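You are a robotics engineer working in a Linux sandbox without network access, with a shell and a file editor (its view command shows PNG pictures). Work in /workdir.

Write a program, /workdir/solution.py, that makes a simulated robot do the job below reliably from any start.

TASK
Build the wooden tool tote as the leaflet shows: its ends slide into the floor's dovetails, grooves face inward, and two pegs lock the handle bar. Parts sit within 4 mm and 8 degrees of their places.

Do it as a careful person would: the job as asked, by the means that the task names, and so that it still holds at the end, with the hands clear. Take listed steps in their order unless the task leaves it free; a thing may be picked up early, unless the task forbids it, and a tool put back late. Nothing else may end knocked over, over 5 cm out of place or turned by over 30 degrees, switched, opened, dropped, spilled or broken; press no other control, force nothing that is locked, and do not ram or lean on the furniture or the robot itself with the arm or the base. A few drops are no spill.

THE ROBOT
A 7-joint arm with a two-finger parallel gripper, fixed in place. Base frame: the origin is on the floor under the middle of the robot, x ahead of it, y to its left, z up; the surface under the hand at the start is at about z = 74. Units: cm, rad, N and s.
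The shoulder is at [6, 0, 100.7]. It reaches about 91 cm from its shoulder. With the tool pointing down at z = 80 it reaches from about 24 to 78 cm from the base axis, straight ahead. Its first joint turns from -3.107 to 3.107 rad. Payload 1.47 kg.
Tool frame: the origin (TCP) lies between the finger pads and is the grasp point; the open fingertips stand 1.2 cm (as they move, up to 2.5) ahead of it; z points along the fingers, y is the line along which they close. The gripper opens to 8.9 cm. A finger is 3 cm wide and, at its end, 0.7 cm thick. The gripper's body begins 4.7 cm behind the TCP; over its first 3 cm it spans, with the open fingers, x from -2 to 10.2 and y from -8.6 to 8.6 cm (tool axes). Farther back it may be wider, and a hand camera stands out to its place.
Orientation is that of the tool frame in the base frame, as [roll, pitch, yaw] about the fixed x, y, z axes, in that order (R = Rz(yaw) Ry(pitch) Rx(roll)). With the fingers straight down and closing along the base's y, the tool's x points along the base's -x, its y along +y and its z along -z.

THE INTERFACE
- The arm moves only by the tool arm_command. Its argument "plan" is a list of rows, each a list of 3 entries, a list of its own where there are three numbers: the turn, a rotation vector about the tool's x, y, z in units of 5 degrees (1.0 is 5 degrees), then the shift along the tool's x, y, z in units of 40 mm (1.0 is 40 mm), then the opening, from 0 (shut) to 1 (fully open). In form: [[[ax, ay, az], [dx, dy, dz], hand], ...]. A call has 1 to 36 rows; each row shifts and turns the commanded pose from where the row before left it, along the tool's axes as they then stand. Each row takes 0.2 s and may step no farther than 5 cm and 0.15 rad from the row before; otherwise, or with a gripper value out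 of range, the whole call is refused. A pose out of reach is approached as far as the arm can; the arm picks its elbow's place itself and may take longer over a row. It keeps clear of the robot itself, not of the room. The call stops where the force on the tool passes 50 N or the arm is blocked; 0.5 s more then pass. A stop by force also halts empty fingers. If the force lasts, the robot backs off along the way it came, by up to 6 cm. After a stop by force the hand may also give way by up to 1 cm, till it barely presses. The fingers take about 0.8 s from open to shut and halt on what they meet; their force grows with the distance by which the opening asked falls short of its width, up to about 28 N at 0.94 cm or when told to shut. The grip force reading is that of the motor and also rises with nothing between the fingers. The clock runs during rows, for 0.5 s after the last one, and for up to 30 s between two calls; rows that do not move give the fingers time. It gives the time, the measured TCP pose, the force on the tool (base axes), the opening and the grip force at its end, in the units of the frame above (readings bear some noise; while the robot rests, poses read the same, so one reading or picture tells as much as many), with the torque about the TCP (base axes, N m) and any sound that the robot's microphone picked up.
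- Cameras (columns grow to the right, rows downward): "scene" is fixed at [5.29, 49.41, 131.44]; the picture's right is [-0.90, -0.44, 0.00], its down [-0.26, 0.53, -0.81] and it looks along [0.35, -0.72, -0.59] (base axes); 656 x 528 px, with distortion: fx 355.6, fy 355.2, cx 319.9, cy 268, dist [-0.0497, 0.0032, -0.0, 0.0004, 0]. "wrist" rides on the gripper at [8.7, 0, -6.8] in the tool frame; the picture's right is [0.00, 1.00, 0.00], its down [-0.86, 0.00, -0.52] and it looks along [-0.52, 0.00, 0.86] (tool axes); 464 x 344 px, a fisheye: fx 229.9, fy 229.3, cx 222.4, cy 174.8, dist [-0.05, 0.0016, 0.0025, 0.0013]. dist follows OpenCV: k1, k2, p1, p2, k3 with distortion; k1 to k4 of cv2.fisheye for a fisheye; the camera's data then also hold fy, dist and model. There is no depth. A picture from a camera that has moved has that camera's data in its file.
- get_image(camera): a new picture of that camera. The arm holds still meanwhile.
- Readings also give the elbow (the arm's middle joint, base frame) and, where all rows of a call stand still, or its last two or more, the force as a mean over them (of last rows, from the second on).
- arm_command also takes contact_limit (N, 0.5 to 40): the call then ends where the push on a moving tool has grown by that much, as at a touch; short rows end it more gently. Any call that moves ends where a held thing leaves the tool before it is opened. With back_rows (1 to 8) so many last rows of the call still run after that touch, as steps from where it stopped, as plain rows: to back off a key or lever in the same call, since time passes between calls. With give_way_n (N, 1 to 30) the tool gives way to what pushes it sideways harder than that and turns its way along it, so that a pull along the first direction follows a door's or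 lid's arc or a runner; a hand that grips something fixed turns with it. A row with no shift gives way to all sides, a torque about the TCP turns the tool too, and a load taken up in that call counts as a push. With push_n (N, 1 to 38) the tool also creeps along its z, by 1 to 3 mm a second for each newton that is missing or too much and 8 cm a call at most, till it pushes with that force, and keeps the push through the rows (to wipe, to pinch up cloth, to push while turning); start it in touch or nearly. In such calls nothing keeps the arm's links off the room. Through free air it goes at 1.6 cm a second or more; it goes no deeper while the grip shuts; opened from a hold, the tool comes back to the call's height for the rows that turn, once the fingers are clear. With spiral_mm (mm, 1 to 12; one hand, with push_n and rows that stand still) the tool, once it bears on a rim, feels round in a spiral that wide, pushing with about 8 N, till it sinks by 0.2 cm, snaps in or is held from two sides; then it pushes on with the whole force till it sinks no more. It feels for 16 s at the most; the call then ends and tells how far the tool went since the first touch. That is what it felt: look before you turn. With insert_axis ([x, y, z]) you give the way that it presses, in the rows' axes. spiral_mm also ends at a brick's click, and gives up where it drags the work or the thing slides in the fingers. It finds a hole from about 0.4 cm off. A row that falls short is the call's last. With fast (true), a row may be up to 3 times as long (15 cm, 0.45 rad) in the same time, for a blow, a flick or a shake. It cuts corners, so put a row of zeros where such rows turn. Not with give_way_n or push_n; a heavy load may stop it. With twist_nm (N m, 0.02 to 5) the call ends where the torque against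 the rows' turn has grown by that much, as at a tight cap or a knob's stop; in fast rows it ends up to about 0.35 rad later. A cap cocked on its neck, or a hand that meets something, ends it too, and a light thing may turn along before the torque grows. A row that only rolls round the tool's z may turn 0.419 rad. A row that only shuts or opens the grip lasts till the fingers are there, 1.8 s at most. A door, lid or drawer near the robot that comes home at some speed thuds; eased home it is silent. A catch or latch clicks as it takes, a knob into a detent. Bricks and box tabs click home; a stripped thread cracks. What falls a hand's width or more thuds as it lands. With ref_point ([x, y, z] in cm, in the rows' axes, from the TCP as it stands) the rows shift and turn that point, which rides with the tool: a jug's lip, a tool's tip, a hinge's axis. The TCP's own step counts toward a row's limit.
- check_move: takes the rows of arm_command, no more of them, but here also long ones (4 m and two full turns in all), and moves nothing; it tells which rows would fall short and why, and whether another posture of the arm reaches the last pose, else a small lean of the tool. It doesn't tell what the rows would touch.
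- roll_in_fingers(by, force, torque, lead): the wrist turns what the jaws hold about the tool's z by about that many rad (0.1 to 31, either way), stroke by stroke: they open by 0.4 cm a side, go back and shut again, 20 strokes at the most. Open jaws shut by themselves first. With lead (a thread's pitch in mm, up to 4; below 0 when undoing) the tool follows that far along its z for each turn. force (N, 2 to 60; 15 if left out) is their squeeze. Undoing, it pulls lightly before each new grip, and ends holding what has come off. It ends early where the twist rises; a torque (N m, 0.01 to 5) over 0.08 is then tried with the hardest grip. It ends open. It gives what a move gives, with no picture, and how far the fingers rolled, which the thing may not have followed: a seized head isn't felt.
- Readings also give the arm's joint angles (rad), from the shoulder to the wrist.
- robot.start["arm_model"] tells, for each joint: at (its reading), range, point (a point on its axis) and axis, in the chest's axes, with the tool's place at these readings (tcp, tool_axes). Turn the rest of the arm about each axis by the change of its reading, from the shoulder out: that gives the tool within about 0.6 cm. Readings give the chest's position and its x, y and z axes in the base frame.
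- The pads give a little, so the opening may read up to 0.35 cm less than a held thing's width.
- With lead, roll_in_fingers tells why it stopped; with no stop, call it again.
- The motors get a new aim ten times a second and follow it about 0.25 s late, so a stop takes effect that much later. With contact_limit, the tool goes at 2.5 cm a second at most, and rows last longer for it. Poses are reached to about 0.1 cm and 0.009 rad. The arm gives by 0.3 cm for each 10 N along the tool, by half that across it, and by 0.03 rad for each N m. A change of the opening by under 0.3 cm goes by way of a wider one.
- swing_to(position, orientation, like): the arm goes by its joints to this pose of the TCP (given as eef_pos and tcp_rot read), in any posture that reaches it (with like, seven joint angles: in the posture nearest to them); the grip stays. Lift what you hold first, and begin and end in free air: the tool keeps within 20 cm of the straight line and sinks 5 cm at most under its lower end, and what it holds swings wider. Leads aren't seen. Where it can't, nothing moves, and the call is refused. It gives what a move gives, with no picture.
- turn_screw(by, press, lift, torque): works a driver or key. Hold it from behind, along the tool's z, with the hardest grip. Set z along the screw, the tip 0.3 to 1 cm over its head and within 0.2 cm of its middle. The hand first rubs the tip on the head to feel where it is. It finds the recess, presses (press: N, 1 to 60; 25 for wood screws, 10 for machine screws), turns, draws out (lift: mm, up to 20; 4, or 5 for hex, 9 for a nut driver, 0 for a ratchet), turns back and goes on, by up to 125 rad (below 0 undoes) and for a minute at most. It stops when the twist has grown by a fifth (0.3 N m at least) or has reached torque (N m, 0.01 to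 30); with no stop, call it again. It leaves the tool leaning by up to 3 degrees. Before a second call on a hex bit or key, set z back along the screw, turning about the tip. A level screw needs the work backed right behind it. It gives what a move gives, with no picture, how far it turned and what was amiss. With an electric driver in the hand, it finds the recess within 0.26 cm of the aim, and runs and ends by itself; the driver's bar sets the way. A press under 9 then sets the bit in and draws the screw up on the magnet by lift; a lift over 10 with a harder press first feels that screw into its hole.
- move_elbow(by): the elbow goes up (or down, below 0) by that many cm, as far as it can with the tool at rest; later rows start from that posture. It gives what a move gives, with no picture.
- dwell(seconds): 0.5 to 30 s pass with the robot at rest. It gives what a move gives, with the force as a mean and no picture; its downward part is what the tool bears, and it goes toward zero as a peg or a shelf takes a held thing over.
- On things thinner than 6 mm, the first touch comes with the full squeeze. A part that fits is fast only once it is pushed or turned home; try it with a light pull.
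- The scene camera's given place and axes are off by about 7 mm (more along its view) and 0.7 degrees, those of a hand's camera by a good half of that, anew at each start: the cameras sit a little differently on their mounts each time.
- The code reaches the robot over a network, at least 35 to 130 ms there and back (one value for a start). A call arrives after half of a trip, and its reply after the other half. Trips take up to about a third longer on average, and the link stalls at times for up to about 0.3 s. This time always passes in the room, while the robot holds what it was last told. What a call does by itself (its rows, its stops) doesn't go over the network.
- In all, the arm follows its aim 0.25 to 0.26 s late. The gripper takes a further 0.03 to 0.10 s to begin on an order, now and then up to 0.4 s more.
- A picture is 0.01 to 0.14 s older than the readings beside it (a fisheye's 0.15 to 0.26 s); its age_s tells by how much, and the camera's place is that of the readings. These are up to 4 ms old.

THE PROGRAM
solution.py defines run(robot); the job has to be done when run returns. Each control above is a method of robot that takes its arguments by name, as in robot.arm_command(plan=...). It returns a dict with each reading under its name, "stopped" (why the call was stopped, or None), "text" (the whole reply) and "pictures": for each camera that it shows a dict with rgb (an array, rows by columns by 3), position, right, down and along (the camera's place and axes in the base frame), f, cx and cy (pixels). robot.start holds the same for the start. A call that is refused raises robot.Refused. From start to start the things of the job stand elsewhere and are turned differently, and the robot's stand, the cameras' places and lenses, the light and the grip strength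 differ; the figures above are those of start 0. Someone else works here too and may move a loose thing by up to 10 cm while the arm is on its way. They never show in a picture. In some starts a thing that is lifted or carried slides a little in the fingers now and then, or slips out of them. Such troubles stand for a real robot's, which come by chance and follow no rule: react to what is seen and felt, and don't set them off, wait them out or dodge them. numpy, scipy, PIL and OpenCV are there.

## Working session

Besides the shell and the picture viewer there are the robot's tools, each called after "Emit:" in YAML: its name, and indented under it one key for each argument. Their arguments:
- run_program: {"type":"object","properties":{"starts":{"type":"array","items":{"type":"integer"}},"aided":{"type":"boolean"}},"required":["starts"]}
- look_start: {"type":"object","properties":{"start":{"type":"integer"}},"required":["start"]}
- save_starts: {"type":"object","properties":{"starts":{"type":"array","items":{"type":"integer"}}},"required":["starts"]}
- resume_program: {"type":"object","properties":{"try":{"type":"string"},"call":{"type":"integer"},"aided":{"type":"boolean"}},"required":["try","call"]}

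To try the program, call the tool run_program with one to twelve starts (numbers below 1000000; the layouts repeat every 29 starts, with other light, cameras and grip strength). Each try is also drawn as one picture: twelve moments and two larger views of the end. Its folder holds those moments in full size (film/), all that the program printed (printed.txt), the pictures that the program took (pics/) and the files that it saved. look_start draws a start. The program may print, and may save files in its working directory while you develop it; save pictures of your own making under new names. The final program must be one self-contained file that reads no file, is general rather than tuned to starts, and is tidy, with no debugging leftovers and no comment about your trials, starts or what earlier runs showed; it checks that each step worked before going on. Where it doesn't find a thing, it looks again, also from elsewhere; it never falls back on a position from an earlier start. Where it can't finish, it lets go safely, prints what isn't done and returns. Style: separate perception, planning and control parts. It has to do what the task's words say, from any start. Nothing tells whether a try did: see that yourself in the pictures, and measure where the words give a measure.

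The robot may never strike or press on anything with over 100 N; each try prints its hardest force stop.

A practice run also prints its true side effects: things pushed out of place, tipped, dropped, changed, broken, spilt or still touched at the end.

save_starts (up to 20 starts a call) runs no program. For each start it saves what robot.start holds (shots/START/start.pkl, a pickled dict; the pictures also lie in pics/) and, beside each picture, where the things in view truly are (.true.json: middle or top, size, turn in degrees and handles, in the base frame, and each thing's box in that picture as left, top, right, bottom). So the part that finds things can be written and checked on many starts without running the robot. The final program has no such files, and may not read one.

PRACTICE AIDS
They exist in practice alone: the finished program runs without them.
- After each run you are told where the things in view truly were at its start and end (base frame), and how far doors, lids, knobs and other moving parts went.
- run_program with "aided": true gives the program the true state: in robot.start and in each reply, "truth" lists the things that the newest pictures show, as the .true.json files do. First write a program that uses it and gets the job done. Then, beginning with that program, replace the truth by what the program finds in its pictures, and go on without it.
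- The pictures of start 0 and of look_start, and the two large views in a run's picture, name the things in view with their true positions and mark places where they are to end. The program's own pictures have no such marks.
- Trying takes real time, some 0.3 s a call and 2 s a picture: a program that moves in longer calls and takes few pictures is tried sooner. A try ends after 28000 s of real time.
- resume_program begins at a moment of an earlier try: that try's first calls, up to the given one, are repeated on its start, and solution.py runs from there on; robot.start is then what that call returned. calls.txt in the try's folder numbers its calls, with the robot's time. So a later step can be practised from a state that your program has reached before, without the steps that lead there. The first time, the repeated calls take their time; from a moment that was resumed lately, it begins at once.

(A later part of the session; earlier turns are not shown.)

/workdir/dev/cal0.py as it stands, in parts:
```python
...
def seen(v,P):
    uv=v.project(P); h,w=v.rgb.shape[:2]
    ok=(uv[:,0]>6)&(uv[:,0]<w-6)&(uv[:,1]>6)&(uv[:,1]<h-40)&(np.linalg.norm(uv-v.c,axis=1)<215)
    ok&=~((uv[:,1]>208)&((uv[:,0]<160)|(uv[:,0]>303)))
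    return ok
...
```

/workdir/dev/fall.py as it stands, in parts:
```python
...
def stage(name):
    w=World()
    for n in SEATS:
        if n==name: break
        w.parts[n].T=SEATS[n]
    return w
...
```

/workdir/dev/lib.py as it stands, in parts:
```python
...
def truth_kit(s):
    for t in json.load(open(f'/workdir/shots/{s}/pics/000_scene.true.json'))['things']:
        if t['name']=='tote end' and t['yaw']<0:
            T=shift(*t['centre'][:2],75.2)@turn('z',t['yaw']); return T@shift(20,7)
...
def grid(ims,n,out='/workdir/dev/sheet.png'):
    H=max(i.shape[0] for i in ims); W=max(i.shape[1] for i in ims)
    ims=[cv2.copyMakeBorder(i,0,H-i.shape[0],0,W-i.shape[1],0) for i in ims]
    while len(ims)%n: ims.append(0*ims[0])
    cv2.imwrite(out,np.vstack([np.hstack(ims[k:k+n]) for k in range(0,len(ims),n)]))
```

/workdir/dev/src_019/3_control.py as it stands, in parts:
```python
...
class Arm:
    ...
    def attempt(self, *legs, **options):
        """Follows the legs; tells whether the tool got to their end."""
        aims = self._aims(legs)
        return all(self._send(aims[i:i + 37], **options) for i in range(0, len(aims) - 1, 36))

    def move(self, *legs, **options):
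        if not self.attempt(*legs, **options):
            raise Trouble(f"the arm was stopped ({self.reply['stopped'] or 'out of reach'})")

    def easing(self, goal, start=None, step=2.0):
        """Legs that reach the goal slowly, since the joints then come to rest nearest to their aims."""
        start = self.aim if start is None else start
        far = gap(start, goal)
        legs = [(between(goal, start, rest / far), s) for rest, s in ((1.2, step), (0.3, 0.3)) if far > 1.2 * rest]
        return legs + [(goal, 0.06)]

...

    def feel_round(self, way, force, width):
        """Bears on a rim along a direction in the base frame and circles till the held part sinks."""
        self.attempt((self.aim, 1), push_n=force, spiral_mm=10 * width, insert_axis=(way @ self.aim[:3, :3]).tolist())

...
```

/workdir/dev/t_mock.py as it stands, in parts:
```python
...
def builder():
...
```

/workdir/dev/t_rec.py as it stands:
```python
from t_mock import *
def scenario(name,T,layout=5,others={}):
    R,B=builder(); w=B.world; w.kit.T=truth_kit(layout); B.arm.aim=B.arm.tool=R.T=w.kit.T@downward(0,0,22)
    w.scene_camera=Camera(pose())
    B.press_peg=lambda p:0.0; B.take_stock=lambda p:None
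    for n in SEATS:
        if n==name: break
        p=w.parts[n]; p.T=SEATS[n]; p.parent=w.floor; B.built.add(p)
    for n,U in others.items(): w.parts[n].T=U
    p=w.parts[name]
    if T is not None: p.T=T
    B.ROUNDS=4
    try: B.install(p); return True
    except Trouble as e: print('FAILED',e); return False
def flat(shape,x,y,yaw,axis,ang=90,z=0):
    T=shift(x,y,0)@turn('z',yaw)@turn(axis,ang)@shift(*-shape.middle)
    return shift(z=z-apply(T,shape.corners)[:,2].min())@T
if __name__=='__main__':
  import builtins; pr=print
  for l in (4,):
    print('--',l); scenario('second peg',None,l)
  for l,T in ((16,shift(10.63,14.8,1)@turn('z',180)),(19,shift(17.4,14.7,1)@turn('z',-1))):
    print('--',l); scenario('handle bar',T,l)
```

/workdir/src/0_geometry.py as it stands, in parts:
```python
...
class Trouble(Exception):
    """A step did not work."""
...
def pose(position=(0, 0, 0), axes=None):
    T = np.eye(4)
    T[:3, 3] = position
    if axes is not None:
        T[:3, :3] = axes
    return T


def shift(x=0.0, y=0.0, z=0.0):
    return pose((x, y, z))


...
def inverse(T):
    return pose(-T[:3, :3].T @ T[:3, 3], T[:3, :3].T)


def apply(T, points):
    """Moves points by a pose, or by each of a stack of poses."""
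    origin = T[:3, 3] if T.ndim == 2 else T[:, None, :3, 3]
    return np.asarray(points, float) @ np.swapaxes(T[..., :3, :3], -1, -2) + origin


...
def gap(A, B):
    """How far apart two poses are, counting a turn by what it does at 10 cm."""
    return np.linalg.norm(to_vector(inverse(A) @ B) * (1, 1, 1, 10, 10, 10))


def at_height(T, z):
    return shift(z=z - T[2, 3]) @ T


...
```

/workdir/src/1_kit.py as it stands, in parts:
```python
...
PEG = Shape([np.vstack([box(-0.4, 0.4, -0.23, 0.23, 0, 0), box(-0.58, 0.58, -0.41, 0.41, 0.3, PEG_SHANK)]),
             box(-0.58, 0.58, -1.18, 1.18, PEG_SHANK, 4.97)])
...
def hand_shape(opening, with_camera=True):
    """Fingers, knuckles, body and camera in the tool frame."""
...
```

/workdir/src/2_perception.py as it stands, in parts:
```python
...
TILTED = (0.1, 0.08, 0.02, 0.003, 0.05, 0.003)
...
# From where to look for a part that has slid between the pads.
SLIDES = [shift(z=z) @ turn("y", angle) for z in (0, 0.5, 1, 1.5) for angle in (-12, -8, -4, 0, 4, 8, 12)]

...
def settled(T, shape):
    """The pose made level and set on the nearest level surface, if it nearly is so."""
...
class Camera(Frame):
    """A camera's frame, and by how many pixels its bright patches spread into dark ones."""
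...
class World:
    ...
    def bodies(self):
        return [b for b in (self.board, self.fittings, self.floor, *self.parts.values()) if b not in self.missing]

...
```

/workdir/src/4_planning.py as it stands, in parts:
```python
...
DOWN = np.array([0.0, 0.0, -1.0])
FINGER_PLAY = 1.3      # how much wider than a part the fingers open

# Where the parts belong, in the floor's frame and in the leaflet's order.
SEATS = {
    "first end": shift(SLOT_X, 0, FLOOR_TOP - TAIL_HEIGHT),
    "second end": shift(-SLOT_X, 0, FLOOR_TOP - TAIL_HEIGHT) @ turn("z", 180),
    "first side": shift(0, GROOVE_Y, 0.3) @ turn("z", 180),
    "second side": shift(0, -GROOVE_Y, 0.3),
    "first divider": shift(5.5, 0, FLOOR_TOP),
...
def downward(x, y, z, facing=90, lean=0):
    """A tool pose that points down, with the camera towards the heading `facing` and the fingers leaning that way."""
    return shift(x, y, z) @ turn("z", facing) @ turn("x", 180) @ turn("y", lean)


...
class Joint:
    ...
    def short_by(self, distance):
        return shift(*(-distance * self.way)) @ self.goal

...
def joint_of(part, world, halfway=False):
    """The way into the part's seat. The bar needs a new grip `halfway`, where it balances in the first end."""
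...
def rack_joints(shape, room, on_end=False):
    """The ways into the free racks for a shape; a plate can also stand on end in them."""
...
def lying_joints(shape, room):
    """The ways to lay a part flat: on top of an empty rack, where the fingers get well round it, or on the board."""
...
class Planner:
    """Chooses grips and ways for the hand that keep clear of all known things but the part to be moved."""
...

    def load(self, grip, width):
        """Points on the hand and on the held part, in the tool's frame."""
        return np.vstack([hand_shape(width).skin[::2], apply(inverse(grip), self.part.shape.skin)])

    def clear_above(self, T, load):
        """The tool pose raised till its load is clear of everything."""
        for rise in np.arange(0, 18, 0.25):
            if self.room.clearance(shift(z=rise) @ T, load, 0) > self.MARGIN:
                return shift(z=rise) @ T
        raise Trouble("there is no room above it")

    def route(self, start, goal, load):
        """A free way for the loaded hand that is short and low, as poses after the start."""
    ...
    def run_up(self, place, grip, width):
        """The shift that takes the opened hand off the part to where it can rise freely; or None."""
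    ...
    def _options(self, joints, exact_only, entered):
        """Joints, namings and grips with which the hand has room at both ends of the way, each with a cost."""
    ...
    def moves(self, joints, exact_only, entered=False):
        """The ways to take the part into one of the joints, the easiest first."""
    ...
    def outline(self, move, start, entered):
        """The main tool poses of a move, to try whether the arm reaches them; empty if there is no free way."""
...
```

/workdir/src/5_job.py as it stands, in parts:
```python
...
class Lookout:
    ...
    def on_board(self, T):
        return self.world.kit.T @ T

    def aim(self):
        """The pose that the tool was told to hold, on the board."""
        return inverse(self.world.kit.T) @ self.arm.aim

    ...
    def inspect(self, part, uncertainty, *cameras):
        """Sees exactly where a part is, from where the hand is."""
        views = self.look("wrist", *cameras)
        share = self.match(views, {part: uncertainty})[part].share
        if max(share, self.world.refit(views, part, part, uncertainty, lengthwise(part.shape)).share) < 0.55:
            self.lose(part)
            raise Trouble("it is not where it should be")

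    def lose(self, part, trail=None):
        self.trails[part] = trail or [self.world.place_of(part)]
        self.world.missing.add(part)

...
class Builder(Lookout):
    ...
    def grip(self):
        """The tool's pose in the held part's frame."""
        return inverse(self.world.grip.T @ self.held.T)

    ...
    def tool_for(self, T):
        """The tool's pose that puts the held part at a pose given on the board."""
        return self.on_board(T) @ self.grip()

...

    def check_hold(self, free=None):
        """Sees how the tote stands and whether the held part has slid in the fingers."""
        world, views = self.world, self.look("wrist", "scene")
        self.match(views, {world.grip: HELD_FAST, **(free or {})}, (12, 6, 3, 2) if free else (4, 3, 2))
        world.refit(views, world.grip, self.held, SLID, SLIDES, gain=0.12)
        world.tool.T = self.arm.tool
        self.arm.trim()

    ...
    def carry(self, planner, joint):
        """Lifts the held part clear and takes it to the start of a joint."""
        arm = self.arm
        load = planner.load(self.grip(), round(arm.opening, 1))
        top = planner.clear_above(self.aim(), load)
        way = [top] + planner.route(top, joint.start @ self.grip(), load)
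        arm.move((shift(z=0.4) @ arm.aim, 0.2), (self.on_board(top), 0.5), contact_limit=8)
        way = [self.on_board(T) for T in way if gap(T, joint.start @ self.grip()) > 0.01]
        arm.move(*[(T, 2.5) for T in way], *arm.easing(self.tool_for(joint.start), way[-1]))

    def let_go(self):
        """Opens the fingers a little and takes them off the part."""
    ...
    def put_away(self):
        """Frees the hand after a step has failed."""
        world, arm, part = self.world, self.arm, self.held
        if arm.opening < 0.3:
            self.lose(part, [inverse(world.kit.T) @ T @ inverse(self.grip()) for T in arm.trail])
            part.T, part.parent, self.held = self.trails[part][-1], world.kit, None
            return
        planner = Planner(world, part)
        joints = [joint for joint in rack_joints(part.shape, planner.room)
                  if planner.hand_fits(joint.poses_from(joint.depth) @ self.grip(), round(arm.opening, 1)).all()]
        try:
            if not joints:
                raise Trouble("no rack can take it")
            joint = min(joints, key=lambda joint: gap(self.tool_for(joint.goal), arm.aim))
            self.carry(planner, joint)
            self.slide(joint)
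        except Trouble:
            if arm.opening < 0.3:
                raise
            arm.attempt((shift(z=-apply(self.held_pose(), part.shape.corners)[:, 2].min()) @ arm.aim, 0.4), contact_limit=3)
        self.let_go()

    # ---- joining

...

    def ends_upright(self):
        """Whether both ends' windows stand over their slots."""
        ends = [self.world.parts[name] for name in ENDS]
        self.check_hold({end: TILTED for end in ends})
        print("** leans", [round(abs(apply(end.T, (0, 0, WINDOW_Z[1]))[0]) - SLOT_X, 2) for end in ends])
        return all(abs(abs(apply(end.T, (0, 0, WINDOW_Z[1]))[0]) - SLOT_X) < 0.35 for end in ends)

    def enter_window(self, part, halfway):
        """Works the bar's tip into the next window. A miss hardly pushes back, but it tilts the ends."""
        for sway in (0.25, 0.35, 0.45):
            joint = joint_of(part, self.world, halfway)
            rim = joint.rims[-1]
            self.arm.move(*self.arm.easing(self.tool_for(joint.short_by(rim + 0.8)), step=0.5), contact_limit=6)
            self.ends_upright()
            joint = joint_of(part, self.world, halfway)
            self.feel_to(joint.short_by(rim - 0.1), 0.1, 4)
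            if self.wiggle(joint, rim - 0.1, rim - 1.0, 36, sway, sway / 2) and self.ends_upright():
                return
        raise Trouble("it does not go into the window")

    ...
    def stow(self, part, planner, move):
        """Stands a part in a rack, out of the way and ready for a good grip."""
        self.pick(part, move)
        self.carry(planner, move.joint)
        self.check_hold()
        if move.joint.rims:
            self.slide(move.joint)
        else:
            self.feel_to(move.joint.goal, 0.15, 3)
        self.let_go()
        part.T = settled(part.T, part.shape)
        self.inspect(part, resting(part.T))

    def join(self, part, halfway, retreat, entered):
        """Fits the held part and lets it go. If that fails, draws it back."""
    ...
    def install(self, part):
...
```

View /workdir/dev/sheet.png

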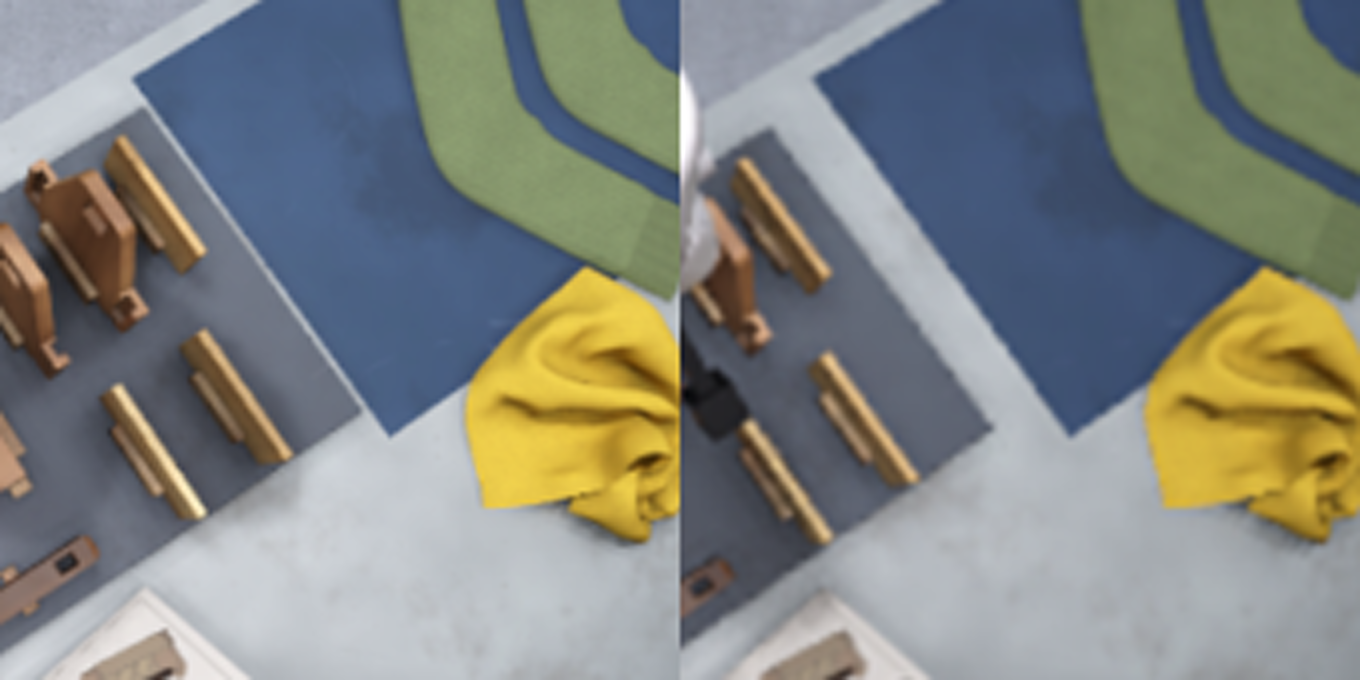

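```bash
cd /workdir; cp -r src dev/src_020; python3 - <<'E'
import re
def sub(f,a,b):
    s=open(f).read(); assert s.count(a)==1,(f,a,s.count(a)); open(f,'w').write(s.replace(a,b))
sub('src/2_perception.py',"for z in (0, 0.5, 1, 1.5) for angle","for z in (0, 0.5, 1, 1.5, 2.2, 3) for angle")
sub('src/3_control.py','''    def feel_round(''','''    def back_off(self):
        """Goes a little way back along the way it came."""
        self.attempt((next((T for T in reversed(self.trail) if gap(T, self.aim) > 0.8), self.trail[0]), 0.4))

    def feel_round(''')
sub('src/4_planning.py','''    def load(self, grip, width):
        """Points on the hand and on the held part, in the tool's frame."""
        return np.vstack([hand_shape(width).skin[::2], apply(inverse(grip), self.part.shape.skin)])
''','''    def load(self, grip, width, sag=SAG):
        """Points on the hand and on the held part, in the tool's frame, with room for the part to slide so far."""
        part = apply(inverse(grip), self.part.shape.skin)
        return np.vstack([hand_shape(width).skin[::2], part[::2], part + (0, 0, sag)])
''')
sub('src/4_planning.py','''FINGER_PLAY = 1.3      # how much wider than a part the fingers open
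''','''FINGER_PLAY = 1.3      # how much wider than a part the fingers open
SAG = 1.2              # how far a carried part may slide in the fingers without touching anything
''')
sub('src/5_job.py','''        """Lifts the held part clear and takes it to the start of a joint."""
        arm = self.arm
        load = planner.load(self.grip(), round(arm.opening, 1))
        top = planner.clear_above(self.aim(), load)
        way = [top] + planner.route(top, joint.start @ self.grip(), load)
        arm.move((shift(z=0.4) @ arm.aim, 0.2), (self.on_board(top), 0.5), contact_limit=8)
        way = [self.on_board(T) for T in way if gap(T, joint.start @ self.grip()) > 0.01]
        arm.move(*[(T, 2.5) for T in way], *arm.easing(self.tool_for(joint.start), way[-1]))
''','''        """Lifts the held part clear and takes it to the start of a joint. After a touch it looks and goes higher."""
        arm = self.arm
        for sag in SAG + np.arange(3):
            load = planner.load(self.grip(), round(arm.opening, 1), sag)
            top = planner.clear_above(self.aim(), load)
            way = [self.on_board(T) for T in [top] + planner.route(top, joint.start @ self.grip(), load)]
            if (arm.attempt((shift(z=0.4) @ arm.aim, 0.2), (way[0], 0.5), contact_limit=8)
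                    and arm.attempt(*[(T, 1) for T in way], contact_limit=4)):
                arm.attempt(*arm.easing(self.tool_for(joint.start), step=0.4), contact_limit=4)
                return
            arm.back_off()
            self.check_hold()
        raise Trouble("it catches on something")
''')
sub('src/5_job.py','''    def check_hold(self, free=None):
        """Sees how the tote stands and whether the held part has slid in the fingers."""''','''    def check_hold(self, free=None, suspicious=False):
        """Sees how the tote stands and whether the held part has slid in the fingers."""''')
sub('src/5_job.py',"SLID, SLIDES, gain=0.12)","SLID, SLIDES, gain=0.02 if suspicious else 0.12)")
sub('src/5_job.py','''            arm.back_off()
            self.check_hold()''','''            arm.back_off()
            self.check_hold(suspicious=True)''')
sub('src/5_job.py','''    def ends_upright(self):''','''    def ends_upright(self, suspicious=False):''')
sub('src/5_job.py','''        self.check_hold({end: TILTED for end in ends})''','''        self.check_hold({end: TILTED for end in ends}, suspicious)''')
sub('src/5_job.py','''        for sway in (0.25, 0.35, 0.45):
            joint = joint_of(part, self.world, halfway)
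            rim = joint.rims[-1]
            self.arm.move(*self.arm.easing(self.tool_for(joint.short_by(rim + 0.8)), step=0.5), contact_limit=6)
            self.ends_upright()
''','''        for misses, sway in enumerate((0.25, 0.35, 0.45)):
            joint = joint_of(part, self.world, halfway)
            rim = joint.rims[-1]
            self.arm.move(*self.arm.easing(self.tool_for(joint.short_by(rim + 0.8)), step=0.5), contact_limit=6)
            self.ends_upright(suspicious=misses > 0)
''')
sub('src/5_job.py','''contact_limit=3)
        self.let_go()
''','''contact_limit=3)
        self.let_go()
        self.lose(part)
''')
sub('src/5_job.py',"part.T = settled(part.T, part.shape)\n        self.inspect(part, resting","part.T = settled(at_height(part.T, move.joint.goal[2, 3]), part.shape)\n        self.inspect(part, resting")
E
cat dev/t_mock.py; cat dev/fall.py; cat dev/fall_eval.py; cat dev/fall_plot.py
```

```text
from lib import *
import sys
d=pickle.load(open('/workdir/shots/5/start.pkl','rb'))
class Mock:
    Refused=KeyError
    def __init__(s): s.start=d; s.T=tool_of(d); s.w=8.9; s.t=0; s.n=0; s.width=1; s.hook=lambda s,kw:None
    def r(s,stop=None): s.n+=1; return dict(eef_pos=s.T[:3,3],tcp_rot=Rotation.from_matrix(s.T[:3,:3]).as_euler('xyz'),width=s.w,stopped=stop,text='every row is in reach',pictures={'wrist':d['pictures']['wrist'],'scene':d['pictures']['scene']})
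    def arm_command(s,plan,**kw):
        assert 1<=len(plan)<=36
        stop=s.hook(s,kw)
        if stop=='stop': return s.r('touch')
        for a,b,h in plan:
            assert np.linalg.norm(a)*np.radians(5)<=.15 and np.linalg.norm(b)*4<=5
            s.T=s.T@from_vector(np.r_[np.array(b)*4,np.array(a)*np.radians(5)]); s.w=h*8.92 if h>0 else s.width; s.t+=.2
        s.t+=.5; return s.r()
    def check_move(s,plan): assert len(plan)<=36; return s.r()
    def dwell(s,seconds): s.t+=seconds; return s.r()
    def get_image(s,camera): s.t+=.2; return s.r()
    def swing_to(s,position,orientation,like): s.T=pose(position,Rotation.from_euler('xyz',orientation).as_matrix()); return s.r()
def builder():
    R=Mock(); B=Builder(R)
    World.fit=lambda self,*a,**k: collections.defaultdict(lambda:Support(.9,50))
    World.refit=lambda *a,**k: Support(.9,50)
    World.learn_spread=lambda *a:None; World.guess_kit=lambda s,v:(.8,truth_kit(5))
    g=B.arm.grip
    def grip(w): R.width=w; return g(w)
    B.arm.grip=grip
    ch=B.choose
    def choose(planner,joints,exact_only,entered=False):
        t=time.time(); m=ch(planner,joints,exact_only,entered)
        def dd(T): c = planner.coordinates(T); return '(%.1f %.1f %.1f f%.0f t%.0f,%.0f)' % (*c[:3], *np.degrees(c[3:]))
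        print('%.0f'%R.t,planner.part.name,'exact' if exact_only else 'stow','entered' if entered else '', m and 'w%.1f %s -> %s' % (m.width, dd(planner.place @ m.naming @ m.grip), dd(m.joint.goal @ m.grip)),'%.1fs'%(time.time()-t)); return m
    B.choose=choose
    return R,B
if __name__=='__main__':
    R,B=builder(); B.build(); print(R.t,R.n)
"""Offline stand-in for where parts land when they leave the fingers on their way."""
from t_rec import *
import warnings,io,contextlib; warnings.simplefilter('ignore')
class Fine(Room): CELL=0.2; RANGE=1.0; HIGH=np.array([54.,32.,18.])
def carries(layout):
    R,B=builder(); w=B.world; w.kit.T=truth_kit(layout); B.arm.aim=B.arm.tool=R.T=w.kit.T@downward(0,0,22); w.scene_camera=Camera(pose())
    B.press_peg=lambda p:0.0; rec=collections.defaultdict(list); send=B.arm._send; on=[False]; carry=B.carry
    def c(*a): on[0]=True; carry(*a); on[0]=False
    def s(aims,**o):
        if on[0]:
            P=[inverse(w.kit.T)@T@inverse(B.grip()) for T in aims]; rec[B.held.name]+=list(zip(P,P[1:]))
        return send(aims,**o)
    B.carry=c; B.arm._send=s
    with contextlib.redirect_stdout(io.StringIO()):
        for n in SEATS: B.install(w.parts[n])
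    return rec
def stage(name):
    w=World()
    for n in SEATS:
        if n==name: break
        w.parts[n].T=SEATS[n]
    return w
def fall(name,starts,rng,mu=0.5,T_end=1.1):
    w=stage(name); p=w.parts[name]; sh=p.shape
    room=Fine(-1.2,[(b.shape,w.place_of(b)) for b in w.bodies() if b is not p]); F=room.field; G=np.gradient(F,room.CELL)
    q=rng.uniform(sh.low,sh.high,(20000,3)); q=q[sh.distance(q)<0]; com=q.mean(0); q-=com
    I=np.eye(3)*(q**2).sum(1).mean()-q.T@q/len(q); Ii=np.linalg.inv(I)
    pts=np.unique(np.vstack([sh.corners,sh.points[::3 if sh is not PEG else 2],sh.surface(120 if sh is not PEG else 20)[0]]).round(3),axis=0)-com
    x=np.array([apply(a,com) for a,b in starts]); v=np.array([apply(b,com) for a,b in starts]); v=(v-x)/.2*0.8+rng.normal(size=x.shape)*1.5; v[:,2]=0
    R=np.array([a[:3,:3] for a,b in starts]); om=rng.normal(size=x.shape)*.5; dt=2e-4; N=len(x)
    for it in range(int(T_end/dt)):
        if it%10==0:
            r=pts@R.transpose(0,2,1); c=np.clip(((r+x[:,None]-room.LOW)/room.CELL+.5).astype(int),0,np.array(F.shape)-1)
            ni,mi=np.nonzero(F[c[...,0],c[...,1],c[...,2]]<.6)
        r=np.einsum('nij,nj->ni',R[ni],pts[mi]); c=((r+x[ni]-room.LOW)/room.CELL).T
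        d=-ndimage.map_coordinates(F,c,order=1,mode='nearest'); k=d>0; i=ni[k]; r=r[k]; d=d[k]; c=c[:,k]
        n=unit(np.stack([ndimage.map_coordinates(g,c,order=1,mode='nearest') for g in G],1)); cnt=np.bincount(i,minlength=N)[i]
        u=v[i]+np.cross(om[i],r); un=(u*n).sum(1); ut=u-un[:,None]*n
        fn=np.maximum(4e5*d-900*un,0)/cnt; f=fn[:,None]*n-unit(ut)*np.minimum(mu*fn,900*np.linalg.norm(ut,axis=1)/cnt)[:,None]
        A=np.zeros((N,3)); M=np.zeros((N,3)); np.add.at(A,i,f); np.add.at(M,i,np.cross(r,f))
        ob=np.einsum('nji,nj->ni',R,om); al=(np.einsum('nji,nj->ni',R,M)-np.cross(ob,ob@I))@Ii
        v+=dt*(A+(0,0,-981)); om+=dt*np.einsum('nij,nj->ni',R,al); x+=dt*v; R=Rotation.from_rotvec(om*dt).as_matrix()@R
    return [pose(a,b)@shift(*-com) for a,b in zip(x,R)],np.linalg.norm(v,axis=1)
if __name__=='__main__':
    rng=np.random.default_rng(0); out={}
    recs=[carries(l) for l in (5,4)]
    for name in SEATS:
        t=time.time(); starts=[]
        for rec in recs:
            way=rec[name]; starts+=[way[k] for k in np.linspace(4,len(way)-1,20).astype(int)]
        T,v=fall(name,starts,rng); out[name]=list(zip([5]*20+[4]*20,[a for a,b in starts],T))
        print(name,len(way),'moving',(v>2).sum(),'%.0fs'%(time.time()-t),flush=True)
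    pickle.dump(out,open('falls.pkl','wb'))
import os; os.environ['OMP_NUM_THREADS']=os.environ['OPENBLAS_NUM_THREADS']='1'
from fall import *
import multiprocessing as mp
class Stop(Exception): pass
def trial(arg):
    name,k,layout,T=arg; t=time.time()
    R,B=builder(); w=B.world; w.kit.T=truth_kit(layout); B.arm.aim=B.arm.tool=R.T=w.kit.T@downward(0,0,22); w.scene_camera=Camera(pose())
    B.press_peg=lambda p:0.0; why=['']; kinds=[]; plan=B.plan; lee=[0]
    def stock(p): raise Stop
    B.take_stock=stock; B.ROUNDS=6
    for n in SEATS:
        if n==name: break
        p=w.parts[n]; p.T=SEATS[n]; p.parent=w.floor; B.built.add(p)
    p=w.parts[name]; p.T=settled(T,p.shape); room=w.room
    def rm(without,leeway=0): lee[0]=max(lee[0],leeway); return room(without,leeway)
    w.room=rm
    def pl(part,joint=None,entered=False):
        P,m=plan(part,joint,entered); kinds.append(('E' if entered else 'J') if m.joint is joint else 'R' if m.joint.rims else 'L'); return P,m
    B.plan=pl; buf=io.StringIO()
    with contextlib.redirect_stdout(buf):
        try: B.install(p); ok=True
        except (Stop,Trouble): ok=False
    tr=[l for l in buf.getvalue().split('\n') if l.startswith('Trouble')]
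    return name,k,ok,''.join(kinds),lee[0],tr[0].split(': ')[1][:22] if tr else '',time.time()-t
if __name__=='__main__':
    D=pickle.load(open('falls.pkl','rb')); pat=sys.argv[1] if len(sys.argv)>1 else ''; step=int(sys.argv[2]) if len(sys.argv)>2 else 1
    res=pickle.load(open('falls_res.pkl','rb')) if os.path.exists('falls_res.pkl') else {}
    with mp.Pool(2) as pool:
        for name,items in D.items():
            if not any(q in name for q in pat.split(',')): continue
            r=res[name]=pool.map(trial,[(name,k,l,T) for k,(l,a,T) in enumerate(items)][::step],1)
            print('%-15s ok %d/%d (leeway %d) %.0fs'%(name,sum(x[2] for x in r),len(r),sum(x[2] and x[4]>0 for x in r),np.mean([x[-1] for x in r])),dict(collections.Counter(x[3] for x in r if x[2])),'FAIL',' '.join('%d%s%s'%(x[1],x[3],'' if x[5].startswith('there is no way to') else '('+x[5]+')') for x in r if not x[2]),flush=True)
            pickle.dump(res,open('falls_res.pkl','wb'))
from fall import *
D=pickle.load(open('falls.pkl','rb')); ims=[]; S=8
def px(p): return np.c_[(p[:,0]+48)*S,(24-p[:,1])*S].astype(np.int32)
for name,items in D.items():
    im=np.full((48*S,96*S,3),255,np.uint8); w=stage(name)
    for b in w.bodies():
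        if b.name!=name:
            for c in b.shape.pieces: cv2.polylines(im,[cv2.convexHull(px(apply(b.T,c)))],True,(150,150,150))
    sh=w.parts[name].shape; thin=np.argmin(sh.size)
    for l,a,T in items:
        up=abs(T[2,thin]); col=(0,150,0) if up>.97 else (255,0,0) if up<.2 else (0,0,255)
        cv2.circle(im,tuple(px(apply(a,[sh.middle]))[0]),2,(0,0,0),-1)
        cv2.polylines(im,[cv2.convexHull(px(apply(T,sh.corners)))],True,col)
    cv2.putText(im,name,(5,15),0,.6,(0,0,0)); ims.append(im)
grid(ims,2)
```

```bash
cd /workdir/dev; cat > t_routes.py <<'E'
import os; os.environ['OMP_NUM_THREADS']=os.environ['OPENBLAS_NUM_THREADS']='1'
from fall import *
import multiprocessing as mp
def one(layout):
    R,B=builder(); w=B.world; w.kit.T=truth_kit(layout); B.arm.aim=B.arm.tool=R.T=w.kit.T@downward(0,0,22); w.scene_camera=Camera(pose())
    B.press_peg=lambda p:0.0; out=[]; route=Planner.route; t=time.time()
    def r(s,a,b,load):
        way=route(s,a,b,load)
        if B.held:
            pts=[]
            for T in [a]+way:
                P=T@inverse(B.grip()); q=tuple(np.round([*apply(P,B.held.shape.middle)[:2],apply(P,B.held.shape.corners)[:,2].min()]).astype(int).tolist())
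                if not pts or q!=pts[-1]: pts.append(q)
            out.append('%-14s %s'%(B.held.name,' '.join('%d,%d,%d'%q for q in pts)))
        return way
    Planner.route=r; buf=io.StringIO()
    with contextlib.redirect_stdout(buf):
        try:
            for n in SEATS: B.install(w.parts[n])
        except Trouble as e: print('Trouble',e)
    Planner.route=route
    return layout,out,[l for l in buf.getvalue().split('\n') if 'Trouble' in l or 'stow' in l],R.t,time.time()-t
if __name__=='__main__':
    ls=eval(sys.argv[1]); seen=collections.defaultdict(list)
    with mp.Pool(2) as pool:
        for l,out,tr,t,cpu in pool.imap(one,ls):
            if tr: print(l,tr)
            for o in out: seen[o].append(l)
    for o in sorted(seen,key=lambda o:(list(SEATS).index(o[:14].strip()),-len(seen[o]))): print(o,' |',len(seen[o]))
    print(t,cpu)
E
ls ../shots | wc -l; time python3 t_routes.py 'range(29)' | cut -c1-170
```

```text
29
20 ['411 second peg stow  w1.2 (31.0 5.7 5.3 f90 t-0,-15) -> (25.0 5.7 5.4 f90 t-0,-15) 0.2s']
first end      -20,-7,5 -16,-7,5 -16,-7,4 12,-11,4  | 29
second end     -27,-7,5 -11,-11,5 -11,-11,4  | 29
first side     27,-6,4 27,-6,9 27,7,9 6,7,10 6,7,12 0,6,12  | 19
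first side     27,-6,5 27,-6,10 27,7,10 6,7,10 6,7,12 0,6,12  | 9
first side     27,-6,4 27,-6,9 27,7,9 2,7,10 2,7,12 0,6,12  | 1
second side    27,-12,4 6,-12,4 6,-12,12 0,-6,12  | 17
second side    27,-13,4 6,-12,4 6,-12,12 0,-6,12  | 5
second side    27,-12,4 6,-11,4 6,-11,12 0,-6,12  | 5
second side    27,-12,4 2,-12,4 2,-12,12 0,-6,12  | 1
second side    27,-13,4 2,-11,4 2,-11,12 0,-6,12  | 1
first divider  -22,9,4 -22,9,12 -16,15,12 -16,15,10 5,0,10  | 11
first divider  -23,9,4 -23,9,12 -16,15,12 -16,15,10 5,0,10  | 6
first divider  -23,9,4 -23,9,12 -16,15,12 -16,15,10 6,0,10  | 4
first divider  -22,9,4 -22,9,12 -16,15,12 -16,15,10 6,0,10  | 3
first divider  -22,8,4 -22,8,12 -16,15,12 -16,15,10 6,0,10  | 3
first divider  -22,8,4 -22,8,12 -16,15,12 -16,15,10 5,0,10  | 1
first divider  -23,8,4 -23,8,12 -16,15,12 -16,15,10 6,0,10  | 1
second divider -30,9,4 -30,9,12 -8,12,12 -8,12,10 0,0,10  | 12
second divider -30,8,4 -30,8,12 -8,11,12 -8,11,10 0,0,10  | 9
second divider -30,8,4 -30,8,12 -8,12,12 -8,12,10 0,0,10  | 3
second divider -30,8,4 -30,8,12 -8,14,12 -8,14,10 0,0,10  | 3
second divider -30,9,4 -30,9,9 -8,14,9 -8,14,10 0,0,10  | 1
second divider -30,9,4 -30,9,12 -8,14,12 -8,14,10 0,0,10  | 1
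third divider  -34,-7,4 -34,-7,5 -16,-4,5 -16,-4,18 -6,0,18 -6,0,10  | 15
third divider  -34,-7,4 -34,-7,5 -16,-4,5 -16,-4,18 -5,0,18 -5,0,10  | 6
third divider  -34,-7,4 -34,-7,6 -16,-4,6 -16,-4,18 -6,0,18 -6,0,10  | 5
third divider  -34,-7,4 -34,-7,6 -16,-4,6 -16,-4,18 -5,0,18 -5,0,10  | 3
handle bar     0,12,3 29,12,3 29,12,12 29,0,12  | 14
handle bar     0,12,4 29,12,4 29,12,12 29,0,12  | 7
handle bar     0,12,4 29,11,4 29,11,12 29,0,12  | 6
handle bar     0,12,4 0,12,12 29,7,12 29,0,12  | 1
handle bar     0,12,4 0,12,18 29,0,18 29,0,12  | 1
first peg      25,6,5 16,7,5 16,7,16 14,0,16  | 29
second peg     31,6,5 31,12,5 -16,12,5 -16,12,16 -14,0,16  | 19
second peg     31,6,5 31,11,5 -16,11,5 -16,11,16 -14,0,16  | 3
second peg     31,6,5 31,11,5 -16,12,5 -16,12,16 -14,0,16  | 2
second peg     31,6,5 0,12,5 0,12,17 -14,0,17 -14,0,16  | 2
second peg     31,6,5 31,-12,5 -16,-12,5 -16,-12,16 -14,0,16  | 1
second peg     31,6,5 0,12,5 0,12,18 -14,0,18 -14,0,16  | 1
second peg     31,6,5 25,6,5  | 1
second peg     25,6,5 25,-12,5 -16,-12,5 -16,-12,16 -14,0,16  | 1
449.49999999998533 13.017342805862427
real	3m22.223s
user	6m27.767s
sys	0m0.701s
```

```bash
cd /workdir/dev; (time python3 fall.py) 2>&1 | tail -4; timeout 520 python3 fall_eval.py 'divider,peg' 1
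```

```text
real	1m4.534s
user	1m3.935s
sys	0m1.072s
first divider   ok 29/40 (leeway 0) 2s {'J': 9, 'LRJ': 4, 'RJ': 9, 'E': 6, '': 1} FAIL 2 5 7 10 11 15 22 23 25 31 34
second divider  ok 33/40 (leeway 0) 1s {'J': 17, 'LRJ': 1, 'RJ': 8, '': 3, 'E': 4} FAIL 7 10 12 27 29 30 33
third divider   ok 27/40 (leeway 0) 1s {'J': 16, 'RJ': 6, 'E': 5} FAIL 3 7 12 16 22 24 26 30 31 34 35 37 39
first peg       ok 20/40 (leeway 1) 1s {'J': 11, 'LRJ': 4, 'RJ': 5} FAIL 4 5 6 7 8 10 17 23 24 25 26 27 28 29 30 31 32 33 34 35
second peg      ok 22/40 (leeway 2) 1s {'J': 12, 'RJ': 9, 'LRJ': 1} FAIL 5 6 7 8 9 11 15 16 17 27 28 29 31 32 33 36 37 38
```

```bash
cd /workdir/dev; cat > fall_plot2.py <<'E'
from fall import *
D=pickle.load(open('falls.pkl','rb')); res=pickle.load(open('falls_res.pkl','rb')); ims=[]; S=9
def px(p): return np.c_[(p[:,0]+44)*S,(22-p[:,1])*S].astype(np.int32)
for name,items in D.items():
    if not any(q in name for q in sys.argv[1].split(',')): continue
    im=np.full((44*S,88*S,3),255,np.uint8); w=stage(name)
    for b in w.bodies():
        if b.name!=name:
            for c in b.shape.pieces: cv2.polylines(im,[cv2.convexHull(px(apply(b.T,c)))],True,(170,170,170))
    sh=w.parts[name].shape; thin=np.argmin(sh.size)
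    for r in res[name]:
        l,a,T=items[r[1]]; col=(150,230,150) if r[2] else (0,0,255)
        cv2.circle(im,tuple(px(apply(a,[sh.middle]))[0]),2,(0,0,0),-1)
        for c in sh.pieces if sh is PEG else [sh.corners]: cv2.polylines(im,[cv2.convexHull(px(apply(T,c)))],True,col)
        if not r[2]: cv2.putText(im,'%d'%r[1],tuple(px(apply(T,[sh.middle]))[0]),0,.4,(200,0,0))
    cv2.putText(im,name,(5,15),0,.6,(0,0,0)); ims.append(im)
grid(ims,2)
E
python3 fall_plot2.py divider,peg
```

```text
(no output)
```

View /workdir/dev/sheet.png

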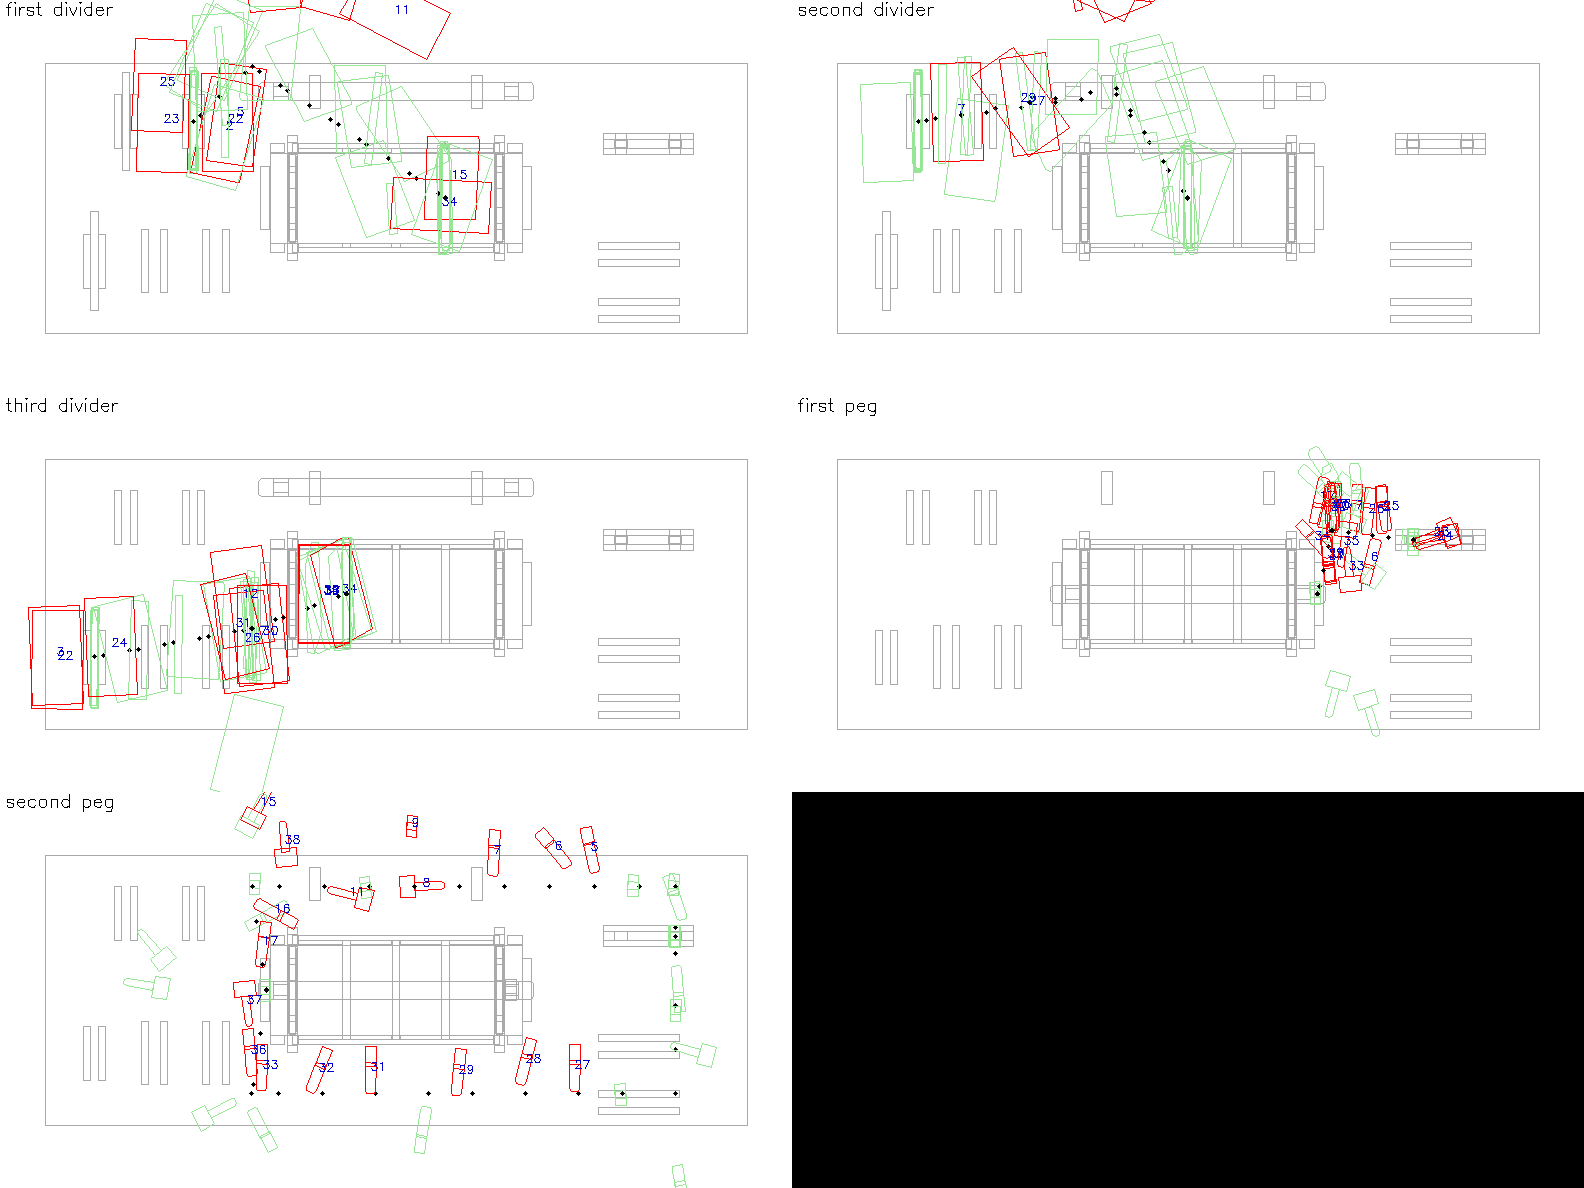

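```bash
cd /workdir/dev; cat > t_why3.py <<'E'
import os; os.environ['OMP_NUM_THREADS']=os.environ['OPENBLAS_NUM_THREADS']='1'
from fall import *
import multiprocessing as mp
def why(arg):
    name,k,layout,T=arg
    w=stage(name); w.kit.T=truth_kit(layout); p=w.parts[name]; p.T=settled(T,p.shape); P=Planner(w,p,2)
    hs=[len(h[0]) for h in P.holds]
    ru=[sum(P.run_up(P.place,g,h[2]) is not None for g in h[0][::max(1,len(h[0])//12)]) for h in P.holds]
    out='%-14s %2d mid %s up %s holds %s runup %s'%(name,k,np.round(apply(p.T,p.shape.middle),1),np.round(p.T[2,:3],2),hs,ru)
    if any(ru):
        for lab,J in (('rack',rack_joints(p.shape,P.room)+rack_joints(p.shape,P.room,True)),('lie',lying_joints(p.shape,P.room))):
            o=len(list(P._options(J,False,False))); m=list(itertools.islice(P.moves(J,False),6)); r=sum(bool(P.outline(x,downward(0,0,22),False)) for x in m)
            out+=' %s %d/%d/%d'%(lab,o,len(m),r)
    return out
if __name__=='__main__':
    D=pickle.load(open('falls.pkl','rb')); res=pickle.load(open('falls_res.pkl','rb'))
    A=[(n,r[1],D[n][r[1]][0],D[n][r[1]][2]) for n in D if any(q in n for q in sys.argv[1].split(',')) for r in res[n] if not r[2]]
    with mp.Pool(2) as pool:
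        for o in pool.imap(why,A): print(re.sub(r' +',' ',o))
E
sed -i 's/^import multiprocessing as mp/import multiprocessing as mp,re/' t_why3.py; python3 t_why3.py divider,peg
```

```text
first divider 2 mid [-18.9 7.6 1.3] up [-0.94 -0. -0.33] holds [0, 0] runup [0, 0]
first divider 5 mid [-17.7 9.2 1.9] up [-0.83 0. 0.56] holds [0, 0] runup [0, 0]
first divider 7 mid [-14.9 32.1 1.6] up [ 0. -0. -1.] holds [0, 0] runup [0, 0]
first divider 10 mid [-13.9 26.3 -0.8] up [ 1. -0. 0.] holds [0, 0] runup [0, 0]
first divider 11 mid [-0.1 20.5 -0.8] up [ 1. -0. -0.] holds [0, 0] runup [0, 0]
first divider 15 mid [6.2 2.2 5.5] up [-0.8 0.6 -0.05] holds [0, 0] runup [0, 0]
first divider 22 mid [-18.7 8.4 1.3] up [-0.95 0. -0.32] holds [0, 0] runup [0, 0]
first divider 23 mid [-25.9 8.3 1.3] up [ 0.94 0. -0.34] holds [0, 0] runup [0, 0]
first divider 25 mid [-26.3 12.5 1.5] up [ 0.91 -0.42 -0.02] holds [0, 0] runup [0, 0]
first divider 31 mid [-6.4 25.8 -0.8] up [-1. -0. 0.] holds [0, 0] runup [0, 0]
first divider 34 mid [ 5. -0.8 2.2] up [-1. -0. -0.] holds [0, 0] runup [0, 0]
second divider 7 mid [-25.6 9.5 1.4] up [ 0.93 -0. -0.37] holds [0, 0] runup [0, 0]
second divider 10 mid [-12.9 26.2 1.6] up [-0. -0. -1.] holds [0, 0] runup [0, 0]
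second divider 12 mid [-6.2 27.5 -0.8] up [-1. -0. -0.] holds [0, 0] runup [0, 0]
second divider 27 mid [-17.6 10.4 1.9] up [-0.84 -0. 0.54] holds [0, 0] runup [0, 0]
second divider 29 mid [-18.6 10.7 1.3] up [ 0.95 -0. 0.31] holds [0, 0] runup [0, 0]
second divider 30 mid [-7.5 25.7 -0.8] up [ 1. -0. -0.] holds [0, 0] runup [0, 0]
second divider 33 mid [-8.7 25.6 -0.8] up [-1. 0. 0.] holds [0, 0] runup [0, 0]
third divider 3 mid [-37.7 -6.8 0.4] up [ 1. -0. -0.] holds [0, 0] runup [0, 0]
third divider 7 mid [-15.2 -4.5 1.5] up [-0.92 0. 0.38] holds [0, 0] runup [0, 0]
third divider 12 mid [-17.1 -0.4 1.8] up [ 0.97 -0.25 -0.02] holds [0, 0] runup [0, 0]
third divider 16 mid [-8. -0. 7.9] up [1. 0. 0.] holds [0, 0] runup [0, 0]
third divider 22 mid [-37.6 -7.3 0.4] up [ 1. 0. -0.] holds [0, 0] runup [0, 0]
third divider 24 mid [-31.7 -5.9 1.6] up [ 0.9 -0. 0.44] holds [0, 0] runup [0, 0]
third divider 26 mid [-16.9 -5.3 2.1] up [-0.93 0.02 -0.36] holds [0, 0] runup [0, 0]
third divider 30 mid [-14.9 -4.5 1.7] up [-0.9 0.02 0.43] holds [0, 0] runup [0, 0]
third divider 31 mid [-17.9 -3.6 2. ] up [ 0.81 -0. 0.59] holds [0, 0] runup [0, 0]
third divider 34 mid [-6. 0.2 7.8] up [0.68 0.26 0.69] holds [0, 0] runup [0, 0]
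third divider 35 mid [-8. 0. 7.9] up [ 1. -0. 0.] holds [0, 0] runup [0, 0]
third divider 37 mid [-8. -0. 7.9] up [1. 0. 0.] holds [0, 0] runup [0, 0]
third divider 39 mid [-8. -0. 7.9] up [1. 0. 0.] holds [0, 0] runup [0, 0]
first peg 4 mid [27.7 6.3 3. ] up [-1. -0. -0.] holds [0, 0, 0] runup [0, 0, 0]
first peg 5 mid [21.6 9.2 0.9] up [-0. -0.97 0.25] holds [11, 10, 0] runup [11, 10, 0] rack 0/0/0 lie 0/0/0
first peg 6 mid [20.3 3.7 0.9] up [-0. 0.97 0.25] holds [6, 6, 0] runup [6, 4, 0] rack 0/0/0 lie 0/0/0
first peg 7 mid [18.7 9.5 0.9] up [-0. -0.97 0.25] holds [7, 5, 0] runup [7, 5, 0] rack 0/0/0 lie 0/0/0
first peg 8 mid [15.5 9.7 0.9] up [-0. -0.97 0.25] holds [3, 2, 0] runup [3, 2, 0] rack 0/0/0 lie 0/0/0
first peg 10 mid [16.2 9.4 0.9] up [-0. -0.97 0.25] holds [3, 4, 0] runup [3, 3, 0] rack 0/0/0 lie 0/0/0
first peg 17 mid [14.6 10.5 0.9] up [-0. 0.97 0.25] holds [0, 3, 0] runup [0, 2, 0] rack 0/0/0 lie 0/0/0
first peg 23 mid [27.3 6.5 3. ] up [-1. -0. -0.] holds [0, 0, 0] runup [0, 0, 0]
first peg 24 mid [27.7 6. 3. ] up [-1. -0. -0.] holds [0, 0, 0] runup [0, 0, 0]
first peg 25 mid [21.7 9.4 0.9] up [-0. -0.97 0.25] holds [10, 9, 0] runup [10, 9, 0] rack 0/0/0 lie 0/0/0
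first peg 26 mid [20. 9.1 0.9] up [-0. -0.97 0.25] holds [7, 4, 0] runup [6, 4, 0] rack 0/0/0 lie 0/0/0
first peg 27 mid [16. 9.6 0.9] up [-0. -0.97 0.25] holds [2, 2, 0] runup [2, 2, 0] rack 0/0/0 lie 0/0/0
first peg 28 mid [16.4 9.6 0.9] up [-0. -0.97 0.25] holds [2, 2, 0] runup [2, 2, 0] rack 0/0/0 lie 0/0/0
first peg 29 mid [15.6 4.1 0.9] up [-0. 0.97 0.25] holds [0, 0, 0] runup [0, 0, 0]
first peg 30 mid [15.8 9.3 0.9] up [-0. -0.97 0.25] holds [2, 2, 0] runup [2, 2, 0] rack 0/0/0 lie 0/0/0
first peg 31 mid [15.6 3.8 0.9] up [-0. 0.97 0.25] holds [0, 0, 0] runup [0, 0, 0]
first peg 32 mid [15.5 4. 0.9] up [-0. 0.97 0.25] holds [0, 0, 0] runup [0, 0, 0]
first peg 33 mid [17.9 2.8 0.6] up [-1. 0. -0.] holds [0, 0, 0] runup [0, 0, 0]
first peg 34 mid [14.1 6. 1.2] up [-0. -1. 0.] holds [0, 0, 0] runup [0, 0, 0]
first peg 35 mid [17.3 5.5 0.6] up [-1. 0. -0.] holds [0, 0, 1] runup [0, 0, 0]
second peg 5 mid [21.6 15.5 0.3] up [-0. -1. -0.] holds [3, 6, 0] runup [3, 6, 0] rack 0/0/0 lie 0/0/0
second peg 6 mid [17.6 15.6 0.3] up [-0. -1. -0.] holds [4, 6, 0] runup [4, 6, 0] rack 0/0/0 lie 0/0/0
second peg 7 mid [10.9 15.1 0.3] up [-0. -1. -0.] holds [2, 2, 0] runup [2, 2, 0] rack 0/0/0 lie 0/0/0
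second peg 8 mid [ 2.9 11.5 0.6] up [ 1. 0. -0.] holds [0, 0, 0] runup [0, 0, 0]
second peg 9 mid [ 1.8 18.2 1.3] up [-0. -0. -1.] holds [0, 0, 0] runup [0, 0, 0]
second peg 11 mid [-5.1 10.5 0.6] up [-1. 0. -0.] holds [0, 0, 0] runup [0, 0, 0]
second peg 15 mid [-15.1 20.5 -0.6] up [-1. 0. -0.] holds [0, 0, 0] runup [0, 0, 0]
second peg 16 mid [-13.4 8.6 0.9] up [ 0. -0.97 0.25] holds [0, 0, 0] runup [0, 0, 0]
second peg 17 mid [-14.8 5.1 1.2] up [ 0. -1. 0.] holds [0, 0, 0] runup [0, 0, 0]
second peg 27 mid [19.9 -8.8 0.9] up [ 0. -0.97 0.25] holds [10, 12, 0] runup [10, 12, 0] rack 0/0/0 lie 0/0/0
second peg 28 mid [14.4 -8.1 0.9] up [ 0. -0.97 0.25] holds [0, 4, 0] runup [0, 4, 0] rack 0/0/0 lie 0/0/0
second peg 29 mid [ 7. -9.3 0.9] up [ 0. -0.97 0.25] holds [0, 1, 0] runup [0, 1, 0] rack 0/0/0 lie 0/0/0
second peg 31 mid [-2.8 -9. 0.9] up [ 0. -0.97 0.25] holds [0, 1, 0] runup [0, 1, 0] rack 0/0/0 lie 0/0/0
second peg 32 mid [-8.6 -9. 0.9] up [ 0. -0.97 0.25] holds [0, 0, 0] runup [0, 0, 0]
second peg 33 mid [-14.9 -8.7 0.9] up [ 0. -0.97 0.25] holds [4, 7, 0] runup [4, 7, 0] rack 0/0/0 lie 0/0/0
second peg 36 mid [-16.2 -7.1 0.9] up [ 0. -0.97 0.25] holds [0, 0, 0] runup [0, 0, 0]
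second peg 37 mid [-16.6 -1.5 0.6] up [ 1. 0. -0.] holds [0, 0, 0] runup [0, 0, 0]
second peg 38 mid [-12.4 16.3 0.1] up [-0.95 -0.03 0.32] holds [0, 0, 0] runup [0, 0, 0]
```

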